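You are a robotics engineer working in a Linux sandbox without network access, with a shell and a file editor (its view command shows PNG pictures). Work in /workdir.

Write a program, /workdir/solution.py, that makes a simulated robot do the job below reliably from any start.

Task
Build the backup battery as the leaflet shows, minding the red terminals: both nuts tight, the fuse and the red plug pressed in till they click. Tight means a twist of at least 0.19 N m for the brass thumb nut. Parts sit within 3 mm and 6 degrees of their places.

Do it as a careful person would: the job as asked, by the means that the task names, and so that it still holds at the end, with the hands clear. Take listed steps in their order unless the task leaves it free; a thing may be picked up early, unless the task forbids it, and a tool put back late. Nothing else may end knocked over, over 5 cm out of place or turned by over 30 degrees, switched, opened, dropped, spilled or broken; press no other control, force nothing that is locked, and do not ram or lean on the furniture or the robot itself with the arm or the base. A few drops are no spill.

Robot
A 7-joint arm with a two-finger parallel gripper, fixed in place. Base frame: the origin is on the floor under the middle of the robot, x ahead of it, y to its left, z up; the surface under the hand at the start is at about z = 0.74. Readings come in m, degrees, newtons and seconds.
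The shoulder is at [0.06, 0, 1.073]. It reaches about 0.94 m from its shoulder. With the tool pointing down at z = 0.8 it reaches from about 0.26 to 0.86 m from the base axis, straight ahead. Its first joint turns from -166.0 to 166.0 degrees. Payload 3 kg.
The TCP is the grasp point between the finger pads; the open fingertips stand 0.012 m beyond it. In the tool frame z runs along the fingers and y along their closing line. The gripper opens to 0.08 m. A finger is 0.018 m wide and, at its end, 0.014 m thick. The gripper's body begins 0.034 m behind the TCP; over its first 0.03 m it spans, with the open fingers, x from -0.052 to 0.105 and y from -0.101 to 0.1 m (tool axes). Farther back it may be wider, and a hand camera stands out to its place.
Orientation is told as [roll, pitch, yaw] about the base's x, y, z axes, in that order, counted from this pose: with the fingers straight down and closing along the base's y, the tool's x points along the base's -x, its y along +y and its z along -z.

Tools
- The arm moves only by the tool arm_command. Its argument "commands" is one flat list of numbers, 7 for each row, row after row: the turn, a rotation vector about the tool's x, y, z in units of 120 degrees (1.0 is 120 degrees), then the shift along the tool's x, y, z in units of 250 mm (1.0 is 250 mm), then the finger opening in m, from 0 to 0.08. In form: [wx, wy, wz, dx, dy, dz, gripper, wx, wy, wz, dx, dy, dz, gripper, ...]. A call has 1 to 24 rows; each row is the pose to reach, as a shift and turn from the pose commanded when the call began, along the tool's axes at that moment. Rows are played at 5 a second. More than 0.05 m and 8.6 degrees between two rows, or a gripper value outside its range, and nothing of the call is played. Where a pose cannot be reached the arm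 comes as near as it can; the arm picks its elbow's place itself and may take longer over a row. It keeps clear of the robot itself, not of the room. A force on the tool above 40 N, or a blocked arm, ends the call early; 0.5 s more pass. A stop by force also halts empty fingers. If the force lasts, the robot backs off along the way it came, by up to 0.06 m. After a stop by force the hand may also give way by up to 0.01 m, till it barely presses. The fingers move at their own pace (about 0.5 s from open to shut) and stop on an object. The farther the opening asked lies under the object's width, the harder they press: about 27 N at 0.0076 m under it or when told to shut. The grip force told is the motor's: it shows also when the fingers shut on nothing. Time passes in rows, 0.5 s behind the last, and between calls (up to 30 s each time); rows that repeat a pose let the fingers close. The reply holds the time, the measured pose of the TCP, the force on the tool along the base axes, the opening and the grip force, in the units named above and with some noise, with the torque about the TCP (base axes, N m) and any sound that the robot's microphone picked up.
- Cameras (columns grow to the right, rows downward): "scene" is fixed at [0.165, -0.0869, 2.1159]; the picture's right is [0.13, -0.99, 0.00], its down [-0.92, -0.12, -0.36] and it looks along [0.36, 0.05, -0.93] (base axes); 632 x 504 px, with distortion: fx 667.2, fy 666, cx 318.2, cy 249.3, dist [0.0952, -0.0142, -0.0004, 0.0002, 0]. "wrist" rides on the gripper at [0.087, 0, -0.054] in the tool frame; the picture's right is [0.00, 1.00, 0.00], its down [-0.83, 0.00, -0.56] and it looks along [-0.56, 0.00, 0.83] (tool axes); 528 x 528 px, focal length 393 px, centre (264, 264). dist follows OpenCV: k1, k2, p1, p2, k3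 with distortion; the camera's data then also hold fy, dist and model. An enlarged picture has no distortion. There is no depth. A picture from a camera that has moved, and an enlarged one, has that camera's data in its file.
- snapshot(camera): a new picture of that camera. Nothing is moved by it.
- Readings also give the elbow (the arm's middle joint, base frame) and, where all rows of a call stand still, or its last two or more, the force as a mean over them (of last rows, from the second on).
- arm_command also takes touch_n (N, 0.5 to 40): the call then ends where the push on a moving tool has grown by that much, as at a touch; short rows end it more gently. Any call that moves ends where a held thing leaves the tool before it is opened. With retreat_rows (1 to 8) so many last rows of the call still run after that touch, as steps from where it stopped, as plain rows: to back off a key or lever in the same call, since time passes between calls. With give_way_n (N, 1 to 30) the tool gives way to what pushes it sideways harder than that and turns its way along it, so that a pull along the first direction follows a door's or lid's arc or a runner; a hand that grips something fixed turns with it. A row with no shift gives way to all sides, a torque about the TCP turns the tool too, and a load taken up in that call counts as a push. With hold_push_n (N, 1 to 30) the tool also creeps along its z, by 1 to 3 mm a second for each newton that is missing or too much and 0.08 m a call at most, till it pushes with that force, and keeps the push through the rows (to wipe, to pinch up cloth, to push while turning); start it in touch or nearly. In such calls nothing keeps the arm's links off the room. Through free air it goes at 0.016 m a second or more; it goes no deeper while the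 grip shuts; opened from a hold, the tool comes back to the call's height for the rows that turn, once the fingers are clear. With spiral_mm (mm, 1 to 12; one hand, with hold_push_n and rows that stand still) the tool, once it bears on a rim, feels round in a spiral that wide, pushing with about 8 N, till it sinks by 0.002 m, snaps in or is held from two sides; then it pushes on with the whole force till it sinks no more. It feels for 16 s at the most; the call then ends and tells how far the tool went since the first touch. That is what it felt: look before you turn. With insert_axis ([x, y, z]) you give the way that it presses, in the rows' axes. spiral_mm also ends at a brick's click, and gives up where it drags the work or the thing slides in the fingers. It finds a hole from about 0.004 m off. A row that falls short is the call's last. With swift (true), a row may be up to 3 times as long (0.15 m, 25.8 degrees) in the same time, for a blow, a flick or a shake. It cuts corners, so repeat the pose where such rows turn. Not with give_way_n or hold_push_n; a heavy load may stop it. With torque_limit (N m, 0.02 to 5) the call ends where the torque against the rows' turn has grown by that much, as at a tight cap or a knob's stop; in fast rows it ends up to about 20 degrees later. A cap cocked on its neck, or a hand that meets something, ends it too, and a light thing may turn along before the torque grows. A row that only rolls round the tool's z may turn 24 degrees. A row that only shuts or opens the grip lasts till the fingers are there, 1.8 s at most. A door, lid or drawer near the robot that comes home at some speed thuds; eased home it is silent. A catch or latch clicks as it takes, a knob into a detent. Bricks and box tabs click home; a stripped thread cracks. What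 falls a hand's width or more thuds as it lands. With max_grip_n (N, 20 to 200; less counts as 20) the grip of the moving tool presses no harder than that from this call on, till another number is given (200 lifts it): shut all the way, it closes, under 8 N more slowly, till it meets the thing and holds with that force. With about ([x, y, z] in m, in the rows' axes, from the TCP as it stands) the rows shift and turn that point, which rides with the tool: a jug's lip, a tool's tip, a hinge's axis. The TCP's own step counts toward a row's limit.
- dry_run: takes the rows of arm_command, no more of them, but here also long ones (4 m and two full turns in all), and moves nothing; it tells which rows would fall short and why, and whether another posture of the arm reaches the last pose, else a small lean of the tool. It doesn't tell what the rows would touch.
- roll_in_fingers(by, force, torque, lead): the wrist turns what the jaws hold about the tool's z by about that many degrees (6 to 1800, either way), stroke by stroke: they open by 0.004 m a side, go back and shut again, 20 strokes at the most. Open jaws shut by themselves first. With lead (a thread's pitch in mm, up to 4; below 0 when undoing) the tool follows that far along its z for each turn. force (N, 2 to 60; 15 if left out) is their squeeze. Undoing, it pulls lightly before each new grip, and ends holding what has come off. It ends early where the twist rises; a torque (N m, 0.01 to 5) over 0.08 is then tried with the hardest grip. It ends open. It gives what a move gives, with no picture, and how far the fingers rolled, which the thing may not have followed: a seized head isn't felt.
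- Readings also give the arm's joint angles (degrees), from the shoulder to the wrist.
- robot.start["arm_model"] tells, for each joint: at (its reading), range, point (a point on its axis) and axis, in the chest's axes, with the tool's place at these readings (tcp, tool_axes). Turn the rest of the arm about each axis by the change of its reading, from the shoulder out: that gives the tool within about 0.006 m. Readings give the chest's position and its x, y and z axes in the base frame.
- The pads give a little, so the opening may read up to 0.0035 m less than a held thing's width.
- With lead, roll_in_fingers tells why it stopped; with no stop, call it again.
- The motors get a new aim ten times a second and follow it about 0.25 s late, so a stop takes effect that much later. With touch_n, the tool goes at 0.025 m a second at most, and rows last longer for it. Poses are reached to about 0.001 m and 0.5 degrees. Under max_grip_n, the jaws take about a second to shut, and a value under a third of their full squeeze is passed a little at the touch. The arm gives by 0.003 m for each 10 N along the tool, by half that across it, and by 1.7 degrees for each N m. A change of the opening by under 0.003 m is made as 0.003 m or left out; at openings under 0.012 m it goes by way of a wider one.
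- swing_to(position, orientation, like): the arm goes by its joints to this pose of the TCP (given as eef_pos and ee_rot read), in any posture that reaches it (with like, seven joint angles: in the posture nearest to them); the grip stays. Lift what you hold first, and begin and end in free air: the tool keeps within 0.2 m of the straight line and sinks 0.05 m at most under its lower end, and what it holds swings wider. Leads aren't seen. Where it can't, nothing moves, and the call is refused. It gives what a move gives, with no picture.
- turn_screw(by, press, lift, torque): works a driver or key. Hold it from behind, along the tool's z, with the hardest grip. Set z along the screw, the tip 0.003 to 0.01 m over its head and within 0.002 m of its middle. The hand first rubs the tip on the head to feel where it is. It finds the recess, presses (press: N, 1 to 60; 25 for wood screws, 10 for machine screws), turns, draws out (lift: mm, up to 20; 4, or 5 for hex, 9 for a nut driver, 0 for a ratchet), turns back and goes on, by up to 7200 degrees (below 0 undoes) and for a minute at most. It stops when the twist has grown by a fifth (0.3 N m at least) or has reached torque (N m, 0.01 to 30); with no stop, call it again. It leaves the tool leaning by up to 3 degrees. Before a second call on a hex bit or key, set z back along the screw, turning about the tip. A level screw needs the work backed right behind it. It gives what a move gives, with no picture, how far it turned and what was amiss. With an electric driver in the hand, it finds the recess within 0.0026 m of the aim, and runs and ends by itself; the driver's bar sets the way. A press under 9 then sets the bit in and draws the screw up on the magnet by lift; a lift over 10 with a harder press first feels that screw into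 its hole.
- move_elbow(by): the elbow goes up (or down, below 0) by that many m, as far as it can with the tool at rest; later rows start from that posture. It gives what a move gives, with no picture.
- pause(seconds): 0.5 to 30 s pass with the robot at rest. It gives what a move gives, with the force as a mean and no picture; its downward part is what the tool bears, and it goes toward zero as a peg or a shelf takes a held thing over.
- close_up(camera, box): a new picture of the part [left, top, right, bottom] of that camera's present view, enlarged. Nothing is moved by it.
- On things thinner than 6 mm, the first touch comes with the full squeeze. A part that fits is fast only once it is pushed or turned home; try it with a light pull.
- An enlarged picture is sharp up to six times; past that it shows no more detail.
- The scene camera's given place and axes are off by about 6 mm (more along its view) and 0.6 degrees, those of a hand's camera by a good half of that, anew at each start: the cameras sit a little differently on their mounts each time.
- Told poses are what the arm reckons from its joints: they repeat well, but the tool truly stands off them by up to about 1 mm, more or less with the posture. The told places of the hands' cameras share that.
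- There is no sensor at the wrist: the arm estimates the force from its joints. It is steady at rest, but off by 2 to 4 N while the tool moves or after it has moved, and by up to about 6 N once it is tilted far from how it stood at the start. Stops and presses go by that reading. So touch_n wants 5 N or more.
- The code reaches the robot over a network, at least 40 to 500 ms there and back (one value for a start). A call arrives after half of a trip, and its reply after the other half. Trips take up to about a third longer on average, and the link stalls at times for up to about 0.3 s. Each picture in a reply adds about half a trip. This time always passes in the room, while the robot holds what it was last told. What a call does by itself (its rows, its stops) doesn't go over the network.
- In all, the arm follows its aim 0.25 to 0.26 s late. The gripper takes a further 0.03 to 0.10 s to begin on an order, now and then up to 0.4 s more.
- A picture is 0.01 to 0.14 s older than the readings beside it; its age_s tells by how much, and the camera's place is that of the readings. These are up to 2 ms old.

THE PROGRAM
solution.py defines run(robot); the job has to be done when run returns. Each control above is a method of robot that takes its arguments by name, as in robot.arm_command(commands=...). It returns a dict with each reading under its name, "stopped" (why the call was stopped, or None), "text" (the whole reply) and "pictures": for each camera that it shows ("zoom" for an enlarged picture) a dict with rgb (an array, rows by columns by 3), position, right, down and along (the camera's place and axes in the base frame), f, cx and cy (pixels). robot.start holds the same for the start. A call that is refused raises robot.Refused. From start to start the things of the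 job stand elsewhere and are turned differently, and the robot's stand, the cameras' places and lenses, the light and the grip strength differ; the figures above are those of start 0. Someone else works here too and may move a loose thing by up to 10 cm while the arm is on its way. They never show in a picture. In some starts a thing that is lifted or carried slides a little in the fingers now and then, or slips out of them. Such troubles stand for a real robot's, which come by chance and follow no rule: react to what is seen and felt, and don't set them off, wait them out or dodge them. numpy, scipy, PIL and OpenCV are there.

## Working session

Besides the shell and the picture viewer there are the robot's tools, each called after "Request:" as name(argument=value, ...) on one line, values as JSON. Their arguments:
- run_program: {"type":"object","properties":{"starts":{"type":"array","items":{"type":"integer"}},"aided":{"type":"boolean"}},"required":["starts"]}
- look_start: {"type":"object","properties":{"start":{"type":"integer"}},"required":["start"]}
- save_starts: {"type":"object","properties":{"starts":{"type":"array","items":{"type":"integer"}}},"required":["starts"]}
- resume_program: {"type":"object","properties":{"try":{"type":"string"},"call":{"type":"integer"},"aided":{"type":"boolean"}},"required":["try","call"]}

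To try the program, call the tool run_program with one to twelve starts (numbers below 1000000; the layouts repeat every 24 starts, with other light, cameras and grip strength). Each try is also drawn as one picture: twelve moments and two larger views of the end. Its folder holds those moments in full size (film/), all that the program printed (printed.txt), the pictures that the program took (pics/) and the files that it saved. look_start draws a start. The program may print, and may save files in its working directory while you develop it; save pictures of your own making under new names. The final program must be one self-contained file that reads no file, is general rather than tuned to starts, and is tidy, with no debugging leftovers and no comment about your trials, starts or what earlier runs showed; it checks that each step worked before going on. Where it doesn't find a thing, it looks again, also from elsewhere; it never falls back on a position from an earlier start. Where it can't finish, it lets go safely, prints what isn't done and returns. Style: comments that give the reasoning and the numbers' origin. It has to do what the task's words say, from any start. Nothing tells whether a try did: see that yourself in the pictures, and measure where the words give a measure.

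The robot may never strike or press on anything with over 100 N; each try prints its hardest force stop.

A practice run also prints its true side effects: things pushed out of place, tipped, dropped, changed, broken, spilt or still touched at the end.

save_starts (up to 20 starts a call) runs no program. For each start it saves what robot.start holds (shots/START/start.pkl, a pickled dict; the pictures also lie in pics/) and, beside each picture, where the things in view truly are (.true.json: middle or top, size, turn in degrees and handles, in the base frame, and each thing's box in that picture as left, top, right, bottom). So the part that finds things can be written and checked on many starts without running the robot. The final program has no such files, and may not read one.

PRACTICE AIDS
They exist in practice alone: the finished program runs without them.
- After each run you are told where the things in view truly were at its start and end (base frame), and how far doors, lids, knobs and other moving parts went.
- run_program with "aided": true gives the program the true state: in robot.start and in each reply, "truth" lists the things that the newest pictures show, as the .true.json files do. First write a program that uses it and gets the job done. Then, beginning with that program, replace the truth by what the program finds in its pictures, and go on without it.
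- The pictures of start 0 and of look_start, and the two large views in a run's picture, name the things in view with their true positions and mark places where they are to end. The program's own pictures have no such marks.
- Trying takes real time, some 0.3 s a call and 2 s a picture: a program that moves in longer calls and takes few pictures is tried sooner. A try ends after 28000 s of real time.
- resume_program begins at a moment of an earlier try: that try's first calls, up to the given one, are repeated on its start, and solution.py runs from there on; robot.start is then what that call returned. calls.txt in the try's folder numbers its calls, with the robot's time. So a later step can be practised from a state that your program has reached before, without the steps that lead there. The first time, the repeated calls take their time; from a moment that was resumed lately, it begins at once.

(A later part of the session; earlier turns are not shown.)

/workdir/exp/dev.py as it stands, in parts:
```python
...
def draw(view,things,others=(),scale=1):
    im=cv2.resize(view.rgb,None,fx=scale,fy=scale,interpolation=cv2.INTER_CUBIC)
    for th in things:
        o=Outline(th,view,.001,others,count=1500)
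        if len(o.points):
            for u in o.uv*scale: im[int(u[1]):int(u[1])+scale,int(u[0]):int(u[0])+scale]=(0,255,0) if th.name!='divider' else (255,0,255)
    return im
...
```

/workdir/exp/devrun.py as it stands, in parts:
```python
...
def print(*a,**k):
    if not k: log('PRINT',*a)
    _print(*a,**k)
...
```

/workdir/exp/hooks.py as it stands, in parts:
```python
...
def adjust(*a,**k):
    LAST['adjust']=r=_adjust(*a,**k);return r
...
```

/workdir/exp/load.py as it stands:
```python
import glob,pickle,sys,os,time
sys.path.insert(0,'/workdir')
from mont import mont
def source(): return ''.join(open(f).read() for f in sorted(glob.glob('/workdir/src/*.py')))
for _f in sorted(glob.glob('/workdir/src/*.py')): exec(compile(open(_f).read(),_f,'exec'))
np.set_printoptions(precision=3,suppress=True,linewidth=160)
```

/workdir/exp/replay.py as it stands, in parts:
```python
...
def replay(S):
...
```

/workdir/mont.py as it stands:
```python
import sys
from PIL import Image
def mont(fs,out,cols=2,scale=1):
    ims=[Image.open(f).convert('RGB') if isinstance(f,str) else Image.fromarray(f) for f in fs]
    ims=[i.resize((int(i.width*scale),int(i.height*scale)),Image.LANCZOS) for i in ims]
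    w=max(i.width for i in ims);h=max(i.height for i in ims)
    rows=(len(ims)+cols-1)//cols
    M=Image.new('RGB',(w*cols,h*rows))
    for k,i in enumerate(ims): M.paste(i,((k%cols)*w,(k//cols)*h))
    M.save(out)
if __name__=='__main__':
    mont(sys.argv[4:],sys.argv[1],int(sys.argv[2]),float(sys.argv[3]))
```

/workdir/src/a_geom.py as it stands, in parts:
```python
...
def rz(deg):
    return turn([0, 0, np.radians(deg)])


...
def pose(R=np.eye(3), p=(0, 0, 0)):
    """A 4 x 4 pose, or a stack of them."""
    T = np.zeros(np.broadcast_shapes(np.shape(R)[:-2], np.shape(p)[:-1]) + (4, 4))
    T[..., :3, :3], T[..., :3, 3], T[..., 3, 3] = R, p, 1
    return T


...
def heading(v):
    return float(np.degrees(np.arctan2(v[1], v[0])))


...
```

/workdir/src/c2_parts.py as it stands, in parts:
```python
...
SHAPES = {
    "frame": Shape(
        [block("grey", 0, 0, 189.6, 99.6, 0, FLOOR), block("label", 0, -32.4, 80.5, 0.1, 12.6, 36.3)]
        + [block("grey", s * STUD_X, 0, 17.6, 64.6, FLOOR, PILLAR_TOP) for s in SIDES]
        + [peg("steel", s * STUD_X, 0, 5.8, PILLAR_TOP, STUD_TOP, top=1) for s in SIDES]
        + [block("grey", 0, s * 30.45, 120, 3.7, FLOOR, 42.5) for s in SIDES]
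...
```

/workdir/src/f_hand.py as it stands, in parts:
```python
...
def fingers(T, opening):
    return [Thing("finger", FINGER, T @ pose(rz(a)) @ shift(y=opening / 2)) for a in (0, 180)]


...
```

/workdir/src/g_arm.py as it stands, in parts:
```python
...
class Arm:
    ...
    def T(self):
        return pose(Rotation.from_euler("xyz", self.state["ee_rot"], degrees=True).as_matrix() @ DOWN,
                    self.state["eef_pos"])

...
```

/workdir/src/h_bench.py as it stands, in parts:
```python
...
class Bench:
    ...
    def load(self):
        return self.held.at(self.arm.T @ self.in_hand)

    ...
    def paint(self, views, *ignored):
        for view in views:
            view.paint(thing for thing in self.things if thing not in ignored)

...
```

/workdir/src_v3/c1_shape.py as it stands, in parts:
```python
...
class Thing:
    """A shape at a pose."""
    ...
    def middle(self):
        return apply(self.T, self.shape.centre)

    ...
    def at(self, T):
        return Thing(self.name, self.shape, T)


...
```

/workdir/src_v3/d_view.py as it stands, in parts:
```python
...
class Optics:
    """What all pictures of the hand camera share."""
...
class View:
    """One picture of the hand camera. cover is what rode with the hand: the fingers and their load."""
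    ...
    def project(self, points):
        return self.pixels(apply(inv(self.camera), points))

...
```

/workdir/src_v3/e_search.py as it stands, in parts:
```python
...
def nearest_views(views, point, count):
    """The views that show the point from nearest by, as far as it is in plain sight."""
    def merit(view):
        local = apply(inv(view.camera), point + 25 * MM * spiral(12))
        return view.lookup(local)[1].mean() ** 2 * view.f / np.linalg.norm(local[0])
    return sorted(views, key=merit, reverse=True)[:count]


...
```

```bash
cd /workdir; ls runs/030_start26 | tail -30; sed -n '826,890p' runs/030_start26/calls.txt | cut -c1-200; sed -n '/checkpoint 14/,$p' runs/030_start25/log.txt | cut -c1-220 | head -60
```

```text
v0594_load.jpg
v0599_bat.jpg
v0602_bat.jpg
v0607_load.jpg
v0612_bat.jpg
v0612_ver.jpg
v0617_bat.jpg
v0737_bat.jpg
v0737_ver.jpg
v0743_insp.jpg
v0753_load.jpg
v0758_bat.jpg
v0761_bat.jpg
v0769_bat.jpg
v0777_bat.jpg
v0784_load.jpg
v0789_bat.jpg
v0789_ver.jpg
v0805_bat.jpg
v0805_ver.jpg
v0810_insp.jpg
v0820_load.jpg
v0824_bat.jpg
v0824_load.jpg
v0827_bat.jpg
v0835_bat.jpg
v0843_bat.jpg
v0853_bat.jpg
v0859_bat.jpg
v0871_bat.jpg
826 1254.0 s snapshot
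827 1254.4 s close_up
828 1256.1 s arm_command
829 1257.0 s arm_command
830 1258.0 s arm_command
831 1259.0 s arm_command
832 1260.2 s arm_command
833 1261.2 s arm_command
834 1261.5 s snapshot
835 1261.9 s close_up
836 1263.4 s arm_command
837 1264.4 s arm_command
838 1265.3 s arm_command
839 1266.3 s arm_command
840 1267.5 s arm_command
841 1268.5 s arm_command
842 1268.8 s snapshot
843 1269.2 s close_up
844 1270.9 s arm_command
845 1271.8 s arm_command
846 1272.8 s arm_command
847 1273.7 s arm_command
848 1274.7 s arm_command
849 1275.6 s arm_command
850 1276.9 s arm_command
851 1277.8 s arm_command
852 1278.1 s snapshot
853 1278.5 s close_up
854 1279.9 s arm_command
855 1280.9 s arm_command
856 1282.2 s arm_command
857 1283.1 s arm_command
858 1283.4 s snapshot
859 1283.8 s close_up
860 1285.5 s arm_command
861 1286.5 s arm_command
862 1287.4 s arm_command
863 1288.4 s arm_command
864 1289.3 s arm_command
865 1290.3 s arm_command
866 1291.3 s arm_command
867 1292.3 s arm_command
868 1293.5 s arm_command
869 1294.5 s arm_command
870 1294.7 s snapshot
871 1295.1 s close_up
872 1296.8 s arm_command
873 1297.8 s arm_command
874 1298.7 s arm_command
875 1299.7 s arm_command
876 1300.7 s arm_command
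877 1301.6 s arm_command
878 1302.6 s arm_command
879 1303.5 s arm_command
880 1304.8 s arm_command
881 1305.7 s arm_command
882 1306.8 s arm_command
883 1340.1 s arm_command
884 1341.6 s arm_command
885 1343.4 s arm_command
886 1344.8 s arm_command
887 1346.5 s arm_command
[ 907 1366.2] checkpoint 14 real 1607
[ 907 1366.2] plan the plug at [0.85 0.11 0.75] w 30.0 tcp [12.24  0.   27.58] lean 30>78 seat 4.3s
[ 912 1377.0]   inspect [0.91 0.66] [-0.08 -0.66 -0.26]mm [-0.88 -0.    0.28]deg lift 0.0 tilt 108
[ 922 1391.3]   load 0.46 [-0.61 -0.34 -1.65]mm [ 0.22 -0.22 -0.06]deg g 0.0286 40.8
[ 928 1400.2]   load 0.70 [-0.11  0.48  0.51]mm [-0.24 -0.23 -0.02]deg g 0.0286 41.0
[ 928 1400.2]   battery 0.54 [-0.11 -0.11 -0.71]mm [-0.03 -0.15 -0.12]deg
[ 931 1404.0]   load 0.69 [ 0.07 -0.03 -0.26]mm [-0.16  0.14  0.19]deg g 0.0286 40.7
[ 931 1404.0]   battery 0.52 [-0.2  -0.    0.22]mm [-0.03  0.    0.11]deg
[ 942 1415.2]   load 0.63 [0.34 0.06 0.01]mm [ 0.15 -0.    0.07]deg g 0.0286 41.3
[ 947 1420.7]   battery 0.65 [-0.19 -0.23 -0.38]mm [-0.02 -0.02 -0.04]deg
[ 947 1420.7]   sits [ 0.23 -0.21  2.82]mm [-0.42  0.08  0.  ]deg
[ 947 1420.7] VERIFY the plug True 0.56 0.99
[ 947 1420.7] plan the plug at [0.57 0.33 0.91] w 7.0 tcp [ 0.   0.  30.8] lean 0>0 seat 0.6s
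[ 954 1431.5]   inspect [0.98 0.74] [-0.49  0.54 -1.17]mm [0.56 0.02 0.02]deg lift 147.8 tilt 0
[ 964 1445.0]   load 0.61 [-0.22  0.28  0.43]mm [-0.14  0.14 -0.  ]deg g 0.007 40.7
[ 968 1449.3]   load 0.61 [-0.09 -0.38  0.02]mm [ 0.07 -0.18  0.14]deg g 0.007 41.1
[ 968 1449.3]   battery 0.40 [0.28 0.76 0.75]mm [-0.04  0.02 -0.06]deg
[ 971 1453.4]   load 0.63 [-0.11 -0.06 -0.04]mm [0.06 0.04 0.03]deg g 0.007 40.2
[ 971 1453.4]   battery 0.44 [-0.41  0.05  0.12]mm [0.02 0.1  0.1 ]deg
[ 976 1458.8]   load 0.59 [ 0.09 -0.36  0.03]mm [ 0.09 -0.07 -0.01]deg g 0.007 40.2
[ 981 1464.0]   battery 0.45 [-0.07  0.26 -0.32]mm [ 0.08 -0.01  0.  ]deg
[ 981 1464.0]   sits [0.04 0.22 0.85]mm [ 0.13 -0.1  -0.37]deg
[ 981 1464.0] VERIFY the plug True 0.68 0.97
[ 990 1477.1]    ! arm_command None F [-3.8, -1.3, 22.7] g 0.0 snap ['heard: snap']
[ 991 1479.2] PRINT the plug: the arm fell short
[ 995 1482.0]   battery 0.57 [ 0.62 -0.26  0.37]mm [-0.11 -0.21 -0.3 ]deg
[ 995 1482.0]   sits [-0.06 -0.14  0.58]mm [-0.18 -0.44 -0.6 ]deg
[ 995 1482.0] VERIFY the plug True 0.63 1.00
[ 996 1484.6] PRINT The battery is built.
[ 996 1484.6] END real 1725
```

```bash
cd /workdir; python3 mont.py 2>&1 | head -3; python3 -c "
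import cv2,numpy as np
ims=[cv2.imread(f'runs/030_start26/{n}.jpg') for n in ('v0827_bat','v0843_bat','v0871_bat')]
cv2.imwrite('tmp/m.png',np.vstack(ims))"
```

```text
Traceback (most recent call last):
  File "/workdir/mont.py", line 12, in <module>
    mont(sys.argv[4:],sys.argv[1],int(sys.argv[2]),float(sys.argv[3]))
```

View /workdir/tmp/m.png

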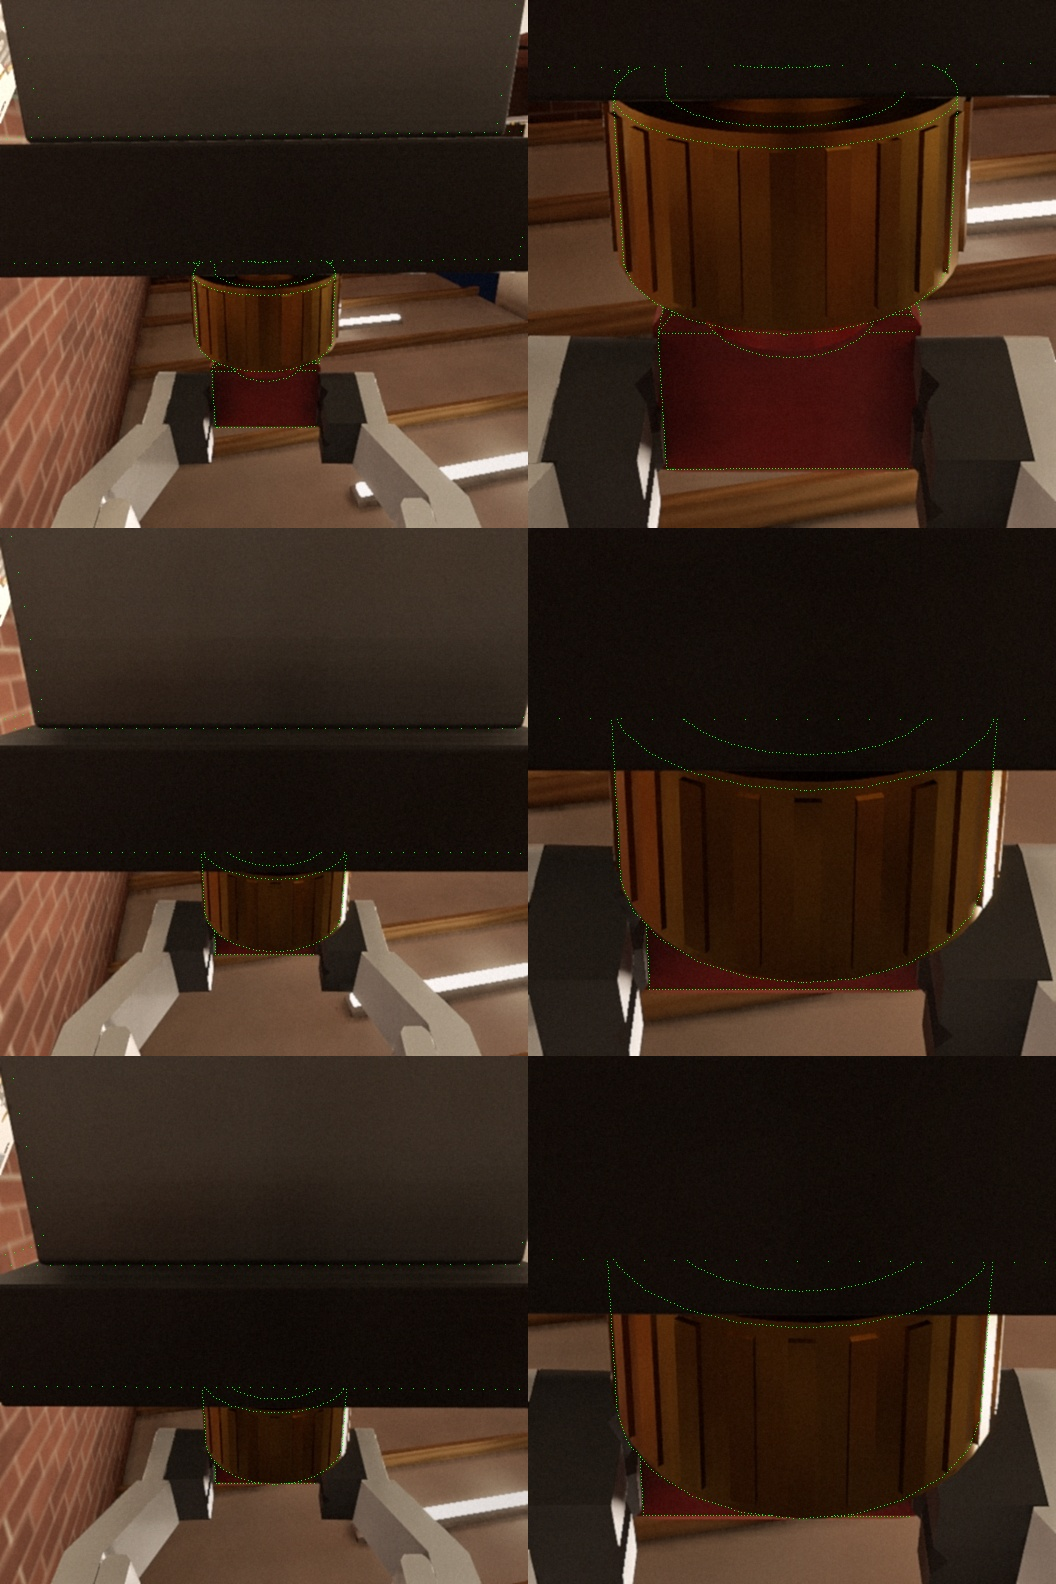

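```bash
cd /workdir; cp -r src src_v4; cat exp/ed.py; cat exp/plansim.py exp/plansim_main.py
```

```text
def sub(f,a,b,n=1):
    f=f if '/' in f else [g for g in __import__('glob').glob('/workdir/src/'+f+'_*.py')][0]
    s=open(f).read();assert s.count(a)>=1,(f,a);assert n==0 or s.count(a)==1,('many',f,a);open(f,'w').write(s.replace(a,b))
exec(open('/workdir/exp/load.py').read());exec(open('/workdir/exp/runpics.py').read());exec(open('/workdir/exp/dev.py').read())
def sim_job(S):
    c=pickle.load(open(f'/workdir/tmp/cp_{S}.pkl' if S!='0' else '/workdir/runs/026_start0/cp_0.pkl','rb'));job=Job(FakeRobot(c['start']));b=job.bench;b.margin=c['margin']
    b.things=[Thing(n,SHAPES.get(n) or Shape([block("table",0,29,s[0]/MM,60,0,305)]),T) for n,T,s,v in c['things']];b.built=b.named('frame')
    b.travel=lambda T,q:None
    return job
def sim_place(job,seat):
    b=job.bench;out=''
    for k in range(5):
        parts=[p for p in b.named(seat.name) if p not in b.built]
        try:
            r=job.planner.plan(parts,seat)
            if not r:
                t=time.time();g,way=job.planner.make_room(parts,seat);b.shift_battery(shift(*way)@b.built[0].T);job.slid+=way
                out+=f' SLIDE {(way*1e3).round()} z{g.poses[0][2,3]*1e3:.0f} lean{angle_between(g.poses[0][:3,2],-UP):.0f} {time.time()-t:.0f}s';continue
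            part,g,st=r
        except Setback as e: out+=f' !!{e} {[p.middle.round(2) for p in parts]}';break
        A=part.T@g.poses[0];B=st.T@g.poses[0]
        out+=' %.0f>%.0f'%(angle_between(A[:3,2],-UP),angle_between(B[:3,2],-UP))
        part.T=st.T
        out+='S' if st.seat and st.seat is not seat else 'H' if not st.seat and part.lift>.01 else ''
        if st.stop>seat.stop: out+='(drop %.0f)'%(st.stop*1e3)
        if st.seat is seat: break
    else: out+=' !!loop'
    part=part if not '!!' in out else parts[0]
    part.T=nearest_twin(seat.name,seat_pose(seat,b.built),part.T);b.built.append(part)
    try:
        if seat.name=='nut': job.hover_over(part,(35,-35),20*MM)
        elif seat.stop: job.hover_over(part,(0,),45*MM)
    except Setback as e: out+=f' !!{e}'
    if np.linalg.norm(job.slid)>.04:
        if job.planner.slide_grip(-job.slid): b.shift_battery(shift(*-job.slid)@b.built[0].T);job.slid*=0;out+=' BACK'
        else: out+=' !!noback'
    return out
exec(open('/workdir/exp/plansim.py').read())
for S in sys.argv[1:]:
    job=sim_job(S);t=time.time()
    print(S,' |'.join(seat.name[0]+sim_place(job,seat) for seat in SEATS[1:]),'%.0fs'%(time.time()-t),flush=True)
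```

```bash
cd /workdir; cat src/c1_shape.py src/b_kin.py src/a_geom.py
```

```text
# ---------------------------------------------------------------- shapes

def spiral(count):
    """So many directions, spread evenly."""
    z, a = 1 - (2 * np.arange(count) + 1) / count, np.arange(count) * np.pi * (3 - 5 ** 0.5)
    return np.stack([np.sqrt(1 - z * z) * np.cos(a), np.sqrt(1 - z * z) * np.sin(a), z], 1)


DIRECTIONS = spiral(200)


class Solid:
    """A convex piece: rings of corners (mm, anticlockwise) stacked along z."""

    def __init__(self, rings, colour):
        self.rings, self.colour = np.array(rings, float), colour
        levels, k = self.rings.shape[:2]
        self.corners = self.rings.reshape(-1, 3) * MM
        at = np.arange(levels * k).reshape(levels, k)
        self.faces = [[at[l, i], at[l, (i + 1) % k], at[l + 1, (i + 1) % k], at[l + 1, i]]
                      for l in range(levels - 1) for i in range(k)] + [list(at[0, ::-1]), list(at[-1])]
        polygons = [self.corners[f] for f in self.faces]
        self.normals = unit([np.cross(p, np.roll(p, -1, 0)).sum(0) for p in polygons])
        self.offsets = np.array([n @ p[0] for n, p in zip(self.normals, polygons)])
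        owner = {(a, b): n for n, f in enumerate(self.faces) for a, b in zip(f, f[1:] + f[:1])}
        self.edges = np.array([(a, b, n, owner[b, a]) for (a, b), n in owner.items() if a < b])

    def moved(self, T):
        return Solid(apply(T, self.rings * MM) / MM, self.colour)

    def boxes(self):
        """Boxes that fill it, each as its middle and three half edges: one, or four for a round piece."""
        z = unit(self.rings[-1].mean(0) - self.rings[0].mean(0))
        x = unit(self.rings[0, 1] - self.rings[0, 0])
        axes = np.array([x, np.cross(z, x), z])
        low, high = (self.corners @ axes.T).min(0), (self.corners @ axes.T).max(0)
        middle, half = (low + high) / 2 @ axes, (high - low) / 2
        if self.rings.shape[1] == 4 or half[0] < 4 * MM:
            return [np.vstack([middle, axes * half[:, None]])]
        return [np.vstack([middle, rz(a) @ axes * (half * (0.96, 0.4, 1))[:, None]]) for a in (0, 45, 90, 135)]


def rectangle(x0, x1, y0, y1, z):
    return [(x0, y0, z), (x1, y0, z), (x1, y1, z), (x0, y1, z)]


def circle(x, y, r, z):
    a = np.linspace(0, 2 * np.pi, 24, endpoint=False)
    r = r * 1.006  # a 24-gon this much wider has the circle's mean radius
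    return np.stack([x + r * np.cos(a), y + r * np.sin(a), np.full(24, float(z))], 1)


def chamfered(z0, z1, foot, top):
    """(height, inset) of the rings of a piece with chamfers at its foot and top."""
    return [(z0, foot)] * bool(foot) + [(z0 + foot, 0), (z1 - top, 0)] + [(z1, top)] * bool(top)


def block(colour, x, y, width, depth, z0, z1, foot=0, top=0):
    return Solid([rectangle(x - width / 2 + c, x + width / 2 - c, y - depth / 2 + c, y + depth / 2 - c, z)
                  for z, c in chamfered(z0, z1, foot, top)], colour)


def peg(colour, x, y, diameter, z0, z1, foot=0, top=0):
    return Solid([circle(x, y, diameter / 2 - c, z) for z, c in chamfered(z0, z1, foot, top)], colour)


def hole(x, y, diameter, z, facing=1):
    return circle(x, y, diameter / 2, z), (0, 0, facing)


def slot(x, y, width, depth, z):
    return rectangle(x - width / 2, x + width / 2, y - depth / 2, y + depth / 2, z), (0, 0, 1)


class Shape:
    """A rigid thing: convex solids, and the rims of holes drawn on their faces."""

    def __init__(self, solids, rims=()):
        self.solids = solids
        self.normals = np.concatenate([s.normals for s in solids])
        self.offsets = np.concatenate([s.offsets for s in solids])
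        self.first = np.cumsum([0] + [len(s.normals) for s in solids[:-1]])
        self.layers = np.array([SURFACE_NUMBER[s.colour] for s in solids])
        self.corners = np.concatenate([s.corners for s in solids])
        low, high = self.corners.min(0), self.corners.max(0)
        self.centre, self.size = (low + high) / 2, high - low
        self.radius = float(np.linalg.norm(self.corners - self.centre, axis=1).max())
        ends = [s.corners[s.edges[:, :2]] for s in solids]
        sides = [s.normals[s.edges[:, 2:]] for s in solids]
        self.n_solid_edges = sum(len(e) for e in ends)
        for ring, normal in rims:
            ring = np.array(ring, float) * MM
            ends.append(np.stack([ring, np.roll(ring, -1, 0)], 1))
            sides.append(np.tile(np.array(normal, float), (len(ring), 2, 1)))
        self.ends, self.sides = np.concatenate(ends), np.concatenate(sides)
        self.creased = (self.sides[:, 0] * self.sides[:, 1]).sum(1) < 0.93  # over 21 degrees
        self.creased[self.n_solid_edges:] = True
        self.boxes = np.concatenate([s.boxes() for s in solids])
        self.hull = ConvexHull(self.corners)
        self.tips = self.corners[self.hull.vertices] - self.centre

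    @cached_property
    def rests(self):
        """The turns that lay the shape on each of the large faces of its hull."""
        normals, offsets = self.hull.equations[:, :3], self.hull.equations[:, 3]
        exits = (DIRECTIONS @ normals.T / -(offsets + normals @ self.centre)).argmax(1)
        _, face, count = np.unique(normals[exits].round(3) + 0.0, axis=0, return_index=True, return_counts=True)
        return np.array([tipping(n, -UP) for n in normals[exits[face[count >= 3]]]])

    @cached_property
    def patches(self):
        """Some 300 surface points, their surfaces' numbers, and the area that each shows to the DIRECTIONS."""
        fans = [np.array([s.corners[[f[0], f[i], f[i + 1]]] for f in s.faces for i in range(1, len(f) - 1)])
                for s in self.solids]
        spans = [np.cross(t[:, 1] - t[:, 0], t[:, 2] - t[:, 0]) / 2 for t in fans]
        totals = np.array([np.linalg.norm(s, axis=1).sum() for s in spans])
        counts = np.ceil(360 * totals ** 0.7 / (totals ** 0.7).sum()).astype(int)  # small solids get extra
        points, normals = [], []
        for t, span, total, n in zip(fans, spans, totals, counts):
            k = np.searchsorted(np.cumsum(np.linalg.norm(span, axis=1)), (np.arange(n) + 0.5) / n * total)
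            u, v = np.sqrt((np.arange(n) + 0.5) * 0.755 % 1)[:, None], ((np.arange(n) + 0.5) * 0.57 % 1)[:, None]
            points.append(t[k, 0] * (1 - u) + t[k, 1] * u * (1 - v) + t[k, 2] * u * v)
            normals.append(unit(span[k]))
        points, normals = np.concatenate(points), np.concatenate(normals)
        shown = np.clip(DIRECTIONS @ normals.T, 0, None) * np.repeat(totals / counts, counts)
        for d, row in zip(DIRECTIONS, shown):
            live = row > 0
            row[live] *= np.isinf(self.cast((points + 0.05 * MM * normals)[live], np.tile(d, (live.sum(), 1)))[0])
        keep = shown.any(0)
        return points[keep], np.repeat(self.layers, counts)[keep], shown[:, keep]

    def cast(self, origins, rays):
        """Where each ray first enters the shape (inf if never), with the solid and the face."""
        toward = rays @ self.normals.T
        toward = np.where(np.abs(toward) < 1e-12, 1e-12, toward)
        t = (self.offsets - np.atleast_2d(origins) @ self.normals.T) / toward
        entries = np.where(toward < 0, t, -np.inf)
        enter = np.maximum.reduceat(entries, self.first, axis=1)
        leave = np.minimum.reduceat(np.where(toward > 0, t, np.inf), self.first, axis=1)
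        enter = np.where((enter < leave) & (leave > 0), enter, np.inf)
        depth = enter.min(1)
        return depth, enter.argmin(1), (entries == depth[:, None]).argmax(1)

    def visible_edges(self, eye, spacing):
        """Points, about spacing apart, on the edges that show from the eye: their edges' numbers
        and their shares of the way along."""
        facing = ((eye - self.ends[:, :1]) * self.sides).sum(2) > 0
        live = np.nonzero(np.where(self.creased, facing.any(1), facing[:, 0] != facing[:, 1]))[0]
        along = self.ends[live, 1] - self.ends[live, 0]
        length = np.linalg.norm(np.cross(along, unit(self.ends[live, 0] - eye)), axis=1)
        total = np.cumsum(length)
        marks = np.arange(spacing / 2, total[-1], spacing)
        k = np.searchsorted(total, marks)
        edge, share = live[k], 1 - (total[k] - marks) / length[k]
        points = self.edge_points(edge, share)
        # Rays just to each side tell whether the edge is hidden, or a mere seam in one face.
        rays, distance = unit(points - eye), np.linalg.norm(points - eye, axis=1)
        aside = unit(np.cross(along[k], rays)) * 0.1 * MM
        (d1, s1, f1), (d2, s2, f2) = (self.cast(eye, unit(points + a - eye)) for a in (aside, -aside))
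        seam = (np.isfinite(d1 + d2) & (self.layers[s1] == self.layers[s2]) & (edge < self.n_solid_edges)
                & ((self.normals[f1] * self.normals[f2]).sum(1) > 0.999) & (np.maximum(d1, d2) < distance + MM))
        keep = (np.minimum(d1, d2) > distance - 1.2 * MM) & ~seam
        return edge[keep], share[keep]

    def edge_points(self, edge, share):
        return self.ends[edge, 0] + (self.ends[edge, 1] - self.ends[edge, 0]) * share[:, None]



class Thing:
    """A shape at a pose."""

    def __init__(self, name, shape, T):
        self.name, self.shape, self.T = name, shape, T
        self.views = []  # those taken of it since it last moved

    @property
    def middle(self):
        return apply(self.T, self.shape.centre)

    @property
    def lift(self):
        """The height of its lowest point over the table."""
        return float(self.corners[:, 2].min()) - TABLE

    @property
    def corners(self):
        return apply(self.T, self.shape.tips + self.shape.centre)

    def at(self, T):
        return Thing(self.name, self.shape, T)


def joined(things, T):
    """The things as one shape, in the axes of T."""
    return Shape([solid.moved(inv(T) @ thing.T) for thing in things for solid in thing.shape.solids])

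# ---------------------------------------------------------------- arm kinematics

class Kinematics:
    """The arm as robot.start["arm_model"] gives it; works on batches of postures (degrees)."""

    def __init__(self, start):
        model = start["arm_model"]
        chest = pose(np.array(start["chest axes"], float).T, start["chest position"])
        self.at = np.array(model["at"], float)
        self.lo, self.hi = np.array(model["range"], float).T
        self.points = apply(chest, model["point"])
        self.axes = unit(np.array(model["axis"], float) @ chest[:3, :3].T)
        axes = Rotation.from_matrix(np.array(model["tool_axes"], float).T).as_matrix()
        self.tool = chest @ pose(axes, model["tcp"])
        self.cross = np.array([np.cross(np.eye(3), a) for a in self.axes])

    def forward(self, q):
        """Tool poses, and each joint's point and axis."""
        q = np.radians(np.atleast_2d(q) - self.at)
        n = len(q)
        R, t = np.tile(np.eye(3), (n, 1, 1)), np.zeros((n, 3))
        points, axes = np.empty((n, 7, 3)), np.empty((n, 7, 3))
        for j in range(7):
            points[:, j] = R @ self.points[j] + t
            axes[:, j] = R @ self.axes[j]
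            K, a = self.cross[j], q[:, j, None, None]
            R = R @ (np.eye(3) + np.sin(a) * K + (1 - np.cos(a)) * (K @ K))
            t = points[:, j] - R @ self.points[j]
        T = np.tile(np.eye(4), (n, 1, 1))
        T[:, :3, :3] = R @ self.tool[:3, :3]
        T[:, :3, 3] = R @ self.tool[:3, 3] + t
        return T, points, axes

    def solve(self, goals, seeds, steps=40, margin=6.0, relax=0.0):
        """Damped least squares from the seeds. relax draws the spare freedom to an upright elbow
        and away from the joints' ends. Returns the postures and which of them reach."""
        goals = np.asarray(goals).reshape(-1, 4, 4)
        q = np.array(np.broadcast_to(seeds, (len(goals), 7)), float)
        lo, hi = self.lo + margin, self.hi - margin
        for k in range(steps + 1):
            T, points, axes = self.forward(q)
            dp = goals[:, :3, 3] - T[:, :3, 3]
            dw = Rotation.from_matrix(goals[:, :3, :3] @ T[:, :3, :3].transpose(0, 2, 1)).as_rotvec()
            if k == steps:
                break
            error = np.concatenate([dp, 0.3 * dw], 1)
            error *= np.minimum(1, 0.15 / (np.linalg.norm(error, axis=1, keepdims=True) + 1e-9))
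            J = np.concatenate([np.cross(axes, T[:, None, :3, 3] - points), 0.3 * axes], 2).transpose(0, 2, 1)
            wish = np.zeros_like(q)
            if relax and k < steps - 6:
                wish = np.clip(lo + 25 - q, 0, None) - np.clip(q - hi + 25, 0, None)
                wish[:, 2] -= 0.3 * q[:, 2]
                wish = np.radians(wish) * relax
            rest = error - (J @ wish[..., None])[..., 0]
            Jt = J.transpose(0, 2, 1)
            step = wish + (Jt @ np.linalg.solve(J @ Jt + 2e-4 * np.eye(6), rest[..., None]))[..., 0]
            q = np.clip(q + np.degrees(step), lo, hi)
        return q, (np.linalg.norm(dp, axis=1) < 0.001) & (np.linalg.norm(dw, axis=1) < 0.006)

    def postures(self, goals):
        """An elbow-up posture for each goal, tried from both ends of the last joint's range."""
        goals = np.asarray(goals).reshape(-1, 4, 4)
        wrists = goals[:, :3, 3] - 0.2 * goals[:, :3, 2]
        seeds = np.tile([0.0, 15, 0, 110, 0, 60, 0], (len(goals), 1))
        seeds[:, 0] = np.degrees(np.arctan2(wrists[:, 1], wrists[:, 0] - self.points[0, 0]))
        seeds[:, 6] = -45
        T = self.forward(seeds)[0]
        local = T[:, :3, :3].transpose(0, 2, 1) @ goals[:, :3, :3]
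        roll = np.degrees(np.arctan2(local[:, 1, 0] - local[:, 0, 1], local[:, 0, 0] + local[:, 1, 1]))
        seeds[:, 6] = np.clip(-45 + roll, self.lo[6] + 10, self.hi[6] - 10)
        return self.solve(goals, seeds, relax=0.3)

    def room(self, q):
        """Degrees left to the nearest joint end."""
        return np.minimum(q - self.lo, self.hi - q).min(-1)

import copy
import itertools
from contextlib import contextmanager
from functools import cached_property

import cv2
import numpy as np
from scipy import ndimage
from scipy.spatial import ConvexHull
from scipy.spatial.transform import Rotation

MM = 0.001
TABLE = 0.74
UP = np.array([0.0, 0.0, 1.0])
DOWN = np.diag([-1.0, 1.0, -1.0])  # the tool's axes at roll = pitch = yaw = 0


# ---------------------------------------------------------------- poses

def unit(v):
    v = np.asarray(v, float)
    return v / np.maximum(np.linalg.norm(v, axis=-1, keepdims=True), 1e-12)


def turn(rotvec):
    return Rotation.from_rotvec(rotvec).as_matrix()


def rx(deg):
    return turn([np.radians(deg), 0, 0])


def ry(deg):
    return turn([0, np.radians(deg), 0])


def rz(deg):
    return turn([0, 0, np.radians(deg)])


def tipping(a, b):
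    """The shortest turn that takes direction a to direction b."""
    return Rotation.align_vectors([b], [a])[0].as_matrix()


def pose(R=np.eye(3), p=(0, 0, 0)):
    """A 4 x 4 pose, or a stack of them."""
    T = np.zeros(np.broadcast_shapes(np.shape(R)[:-2], np.shape(p)[:-1]) + (4, 4))
    T[..., :3, :3], T[..., :3, 3], T[..., 3, 3] = R, p, 1
    return T


def shift(x=0.0, y=0.0, z=0.0):
    return pose(p=(x, y, z))


def nudge(x):
    """The pose for a turn x[:3] (rad) and a shift x[3:] (m)."""
    return pose(turn(x[:3]), x[3:6])


inv = np.linalg.inv


def apply(T, points):
    return np.asarray(points, float) @ T[:3, :3].T + T[:3, 3]


def rotvec_of(R):
    return Rotation.from_matrix(R).as_rotvec()


def angle_between(a, b):
    return float(np.degrees(np.arccos(np.clip(unit(a) @ unit(b), -1, 1))))


def gap(A, B):
    """Distance (m) and angle (degrees) between two poses."""
    return (float(np.linalg.norm(A[:3, 3] - B[:3, 3])),
            float(np.degrees(np.linalg.norm(rotvec_of(A[:3, :3].T @ B[:3, :3])))))


def alike(poses, T):
    """Which of the poses are within 3 cm and 30 degrees of T (a turn's trace is 1 + 2 cos)."""
    near = np.linalg.norm(poses[:, :3, 3] - T[:3, 3], axis=1) < 0.03
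    return near & ((poses[:, :3, :3] * T[:3, :3]).sum((1, 2)) > 1 + 3 ** 0.5)


def between(A, B, s):
    w = rotvec_of(A[:3, :3].T @ B[:3, :3])
    return pose(A[:3, :3] @ turn(w * s), A[:3, 3] + (B[:3, 3] - A[:3, 3]) * s)


def heading(v):
    return float(np.degrees(np.arctan2(v[1], v[0])))


def upright(T):
    """The pose with its tilt taken out."""
    return pose(rz(heading(T[:3, 0])), T[:3, 3])
```

```bash
cd /workdir; cat exp/replay.py exp/replay_main.py exp/runpics.py exp/dev.py; ls tmp/cp_* tmp/sv_*
```

```text
exec(open('/workdir/exp/load.py').read());exec(open('/workdir/exp/runpics.py').read());exec(open('/workdir/exp/dev.py').read())
def replay(S):
    d=pickle.load(open(f'/workdir/tmp/sv_{S}.pkl','rb'));job=Job(FakeRobot(d['start']));b=job.bench
    rec=d['rec'];mk=lambda r:View(r['pic'],b.optics,fingers(r['T'],.08))
    b.sweep=lambda aside=0:[mk(r) for r in rec[:-5]]
    b.vantage=lambda *a,**k:None
    it=iter(rec[-5:]);b.look=lambda *a,**k:[mk(next(it))]
    b.scores={}
    old=b.seek
    def seek(th,views,rests):
        ol=b.locate;L=[]
        def loc(t,*a,**k):
            r=ol(t,*a,**k);L.append((round(float(r[0]),2),round(float(r[1]),2)));return r
        b.locate=loc;r=old(th,views,rests);b.locate=ol;b.scores[id(th)]=L
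        if not r: print('   not found',th.name,L)
        b.keep=getattr(b,'keep',[])+[th];return r
    b.seek=seek
    b.survey();return job,d
def report(job,d,full=False):
    b=job.bench;truth=d['truth'];TRUE['divider rack']='rack';used=set()
    for t in b.things:
        c=[(np.linalg.norm(t.middle-u['centre']),i) for i,u in enumerate(truth) if TRUE.get(u['name'])==t.name]
        if t.name=='leaflet': continue
        e,i=min(c) if c else (9,-1);used.add(i);u=truth[i]
        tilt=angle_between(t.T[:3,2],UP);dy=wrap(heading(t.T[:3,0])-u['yaw'])
        if t.name not in('frame','cell','lid'): dy=(dy+90)%180-90
        if t.name in('rail','plug'): dy=0
        L=b.scores.get(id(t),[])
        bad=(e>.004 and (i>=0 or t.name not in('rack','stand','rail','holder'))) or i>=0 and (abs(dy)>4 and t.name not in('nut','fuse')) or len(L)>1
        if bad or full: print('  ',versus(t,truth),L[:5])
    for i,u in enumerate(truth):
        if i not in used and u['name'] in TRUE: print('   MISSED',u['name'],u['centre'],u['yaw'],u['tilt'])
exec(open('/workdir/exp/replay.py').read())
if __name__=='__main__':
    for S in sys.argv[1:]:
        t=time.time();print('start',S);job,d=replay(S);report(job,d);print('   %.0fs'%(time.time()-t),'leaflet',len(job.bench.named('leaflet')),six(job.bench.optics.mount),flush=True)
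        b=job.bench;pickle.dump(dict(start=d['start'],mount=b.optics.mount,white=b.optics.white,margin=b.margin,things=[(t.name,t.T,t.shape.size,[]) for t in b.things],built=[b.things.index(b.built[0])]),open(f'/workdir/tmp/cp_{S}.pkl','wb'))
import json
from PIL import Image
def getpic(path):
    p=json.load(open(path.replace('.png','.json')));p['rgb']=np.array(Image.open(path).convert('RGB'));return p
def run_state(run,cp):
    c=pickle.load(open(f'/workdir/runs/{run}/cp_{cp}.pkl','rb'))
    o=Optics();o.mount,o.white=c['mount'],c['white']
    things=[Thing(n,SHAPES.get(n) or Shape([block("table",0,29,s[0]/MM,60,0,305)]),T) for n,T,s,v in c['things']]
    st=c['start'];T0=pose(Rotation.from_euler("xyz",st["ee_rot"],degrees=True).as_matrix()@DOWN,st["eef_pos"])
    cam=inv(T0)@View(st['pictures']['wrist'],o).told
    return c,o,things,cam
def runview(run,name,o,cam,opening):
    v=View(getpic(f'/workdir/runs/{run}/pics/{name}.png'),o);T=v.told@inv(cam);v.cover=fingers(T,opening);return v,T
def six(D): return f'{D[:3,3]*1e3}mm {np.degrees(rotvec_of(D[:3,:3]))}deg'
class FakeRobot:
    Refused=RuntimeError
    def __init__(s,start): s.start=start
def offline_job(run,cp):
    c,o,things,cam=run_state(run,cp)
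    job=Job(FakeRobot(c['start']));b=job.bench;b.optics.mount,b.optics.white,b.margin=o.mount,o.white,c['margin']
    b.things=things;b.built=[things[k] for k in c['built']]
    return job
def callpics(run):
    """call number -> picture name"""
    calls=[l.split() for l in open(f'/workdir/runs/{run}/calls.txt')]
    shots=[int(c[0]) for c in calls if c and c[-1] in('snapshot','close_up')]
    fs=sorted(glob.glob(f'/workdir/runs/{run}/pics/*.png'),key=lambda f:int(os.path.basename(f).split('_')[0]))
    fs=[os.path.basename(f)[:-4] for f in fs if 'scene' not in f]
    return dict(zip(shots[::-1],fs[::-1]))
TRUE={'battery frame':'frame','blue battery cell':'cell','green cell divider':'divider','orange cell link':'link','black battery lid':'lid','brass thumb nut':'nut','yellow fuse':'fuse','red isolator plug':'plug','link board':'rail','fuse block':'holder','lid rest':'stand'}
def draw(view,things,others=(),scale=1):
    im=cv2.resize(view.rgb,None,fx=scale,fy=scale,interpolation=cv2.INTER_CUBIC)
    for th in things:
        o=Outline(th,view,.001,others,count=1500)
        if len(o.points):
            for u in o.uv*scale: im[int(u[1]):int(u[1])+scale,int(u[0]):int(u[0])+scale]=(0,255,0) if th.name!='divider' else (255,0,255)
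    return im
def versus(th,truth):
    c=[t for t in truth if TRUE.get(t['name'])==th.name]
    tilt=angle_between(th.T[:3,2],UP)
    s=f"{th.name:7s} {th.middle.round(3)} yaw {heading(th.T[:3,0]):5.0f} tilt {tilt:4.0f} lift {th.lift*1e3:4.1f}"
    if c:
        t=min(c,key=lambda t:np.linalg.norm(th.middle-t['centre']))
        s+=f" | err {((th.middle-t['centre'])*1e3).round(1)} yaw {t['yaw']:.0f} tilt {t['tilt']}"
    return s
def draw_belief(view,th,others=(),scale=2,spread=.5):
    im=cv2.resize(view.rgb,None,fx=scale,fy=scale,interpolation=cv2.INTER_CUBIC)
    o=Outline(th,view,3*spread*MM,others)
    if len(o.points):
        w,b=o.match(np.zeros(len(o.points)),spread*MM)
        for u,x in zip(o.uv*scale,b): cv2.circle(im,(int(u[0]),int(u[1])),2,(0,int(255*x),int(255*(1-x))),-1)
    return im
tmp/cp_25.pkl
tmp/cp_26.pkl
tmp/cp_27.pkl
tmp/cp_28.pkl
tmp/cp_29.pkl
tmp/cp_30.pkl
tmp/cp_31.pkl
tmp/cp_32.pkl
tmp/cp_33.pkl
tmp/cp_34.pkl
tmp/cp_35.pkl
tmp/sv_0.pkl
tmp/sv_25.pkl
tmp/sv_26.pkl
tmp/sv_27.pkl
tmp/sv_28.pkl
tmp/sv_29.pkl
tmp/sv_3.pkl
tmp/sv_30.pkl
tmp/sv_31.pkl
tmp/sv_32.pkl
tmp/sv_33.pkl
tmp/sv_34.pkl
tmp/sv_35.pkl
```

```bash
cd /workdir; cat > tmp/h1.py <<'E'
exec(open('/workdir/exp/replay.py').read())
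ims=[]
for S in sys.argv[1:]:
    d=pickle.load(open(f'/workdir/tmp/sv_{S}.pkl','rb'));c=pickle.load(open(f'/workdir/tmp/cp_{S}.pkl','rb'))
    o=Optics();o.mount,o.white=c['mount'],c['white']
    views=[View(r['pic'],o,fingers(r['T'],.08)) for r in d['rec']]
    things=[Thing(n,SHAPES[n],T) for n,T,s,v in c['things'] if n!='leaflet']
    for v in views: v.paint([t for t in things if t.name!='holder'])
    h=[t for t in things if t.name=='holder'][0]
    vs=nearest_views(views,h.middle,4)
    e=[adjust([h.at(h.T@pose(rz(a)))],vs,things,(1.2,),(.01,.01,1,1,1,.01)) for a in (0,180)]
    tr=[u for u in d['truth'] if u['name']=='fuse block']
    print(S,np.round(e,3),heading(h.T[:3,0]),tr[0]['yaw'] if tr else None, h.middle.round(2))
    v=vs[0];uv=v.project(h.middle).astype(int);im=draw(v,[h],things,4)
    x,y=np.clip(uv*4-200,0,528*4-400);ims.append(im[y:y+400,x:x+400])
while len(ims)%4: ims.append(ims[0]*0)
cv2.imwrite('tmp/m.png',np.vstack([np.hstack(ims[k:k+4]) for k in range(0,len(ims),4)])[...,::-1])
E
python3 tmp/h1.py 25 26 27 28 29 30 31 32 33 34 35
```

```text
25 [0.708 0.512] -90.01279082772615 None [0.62 0.03 0.75]
26 [0.638 0.467] -89.85866186618192 None [ 0.61 -0.32  0.75]
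27 [0.721 0.553] -44.82468458300496 None [0.73 0.21 0.75]
28 [0.759 0.563] -36.817217090068326 None [0.69 0.3  0.75]
29 [0.693 0.524] -44.875369122858636 -45.0 [0.66 0.28 0.75]
30 [0.735 0.545] -44.88769598542135 None [0.66 0.28 0.75]
31 [0.711 0.516] -89.9724509014109 -90.0 [ 0.62 -0.27  0.75]
32 [0.592 0.456] -45.01262111163149 None [0.7  0.24 0.75]
33 [0.766 0.58 ] -90.10141221646639 -90.0 [0.61 0.03 0.75]
34 [0.734 0.561] -45.008162337743286 None [0.73 0.28 0.75]
35 [0.756 0.552] -89.91228468261004 None [ 0.61 -0.27  0.75]
```

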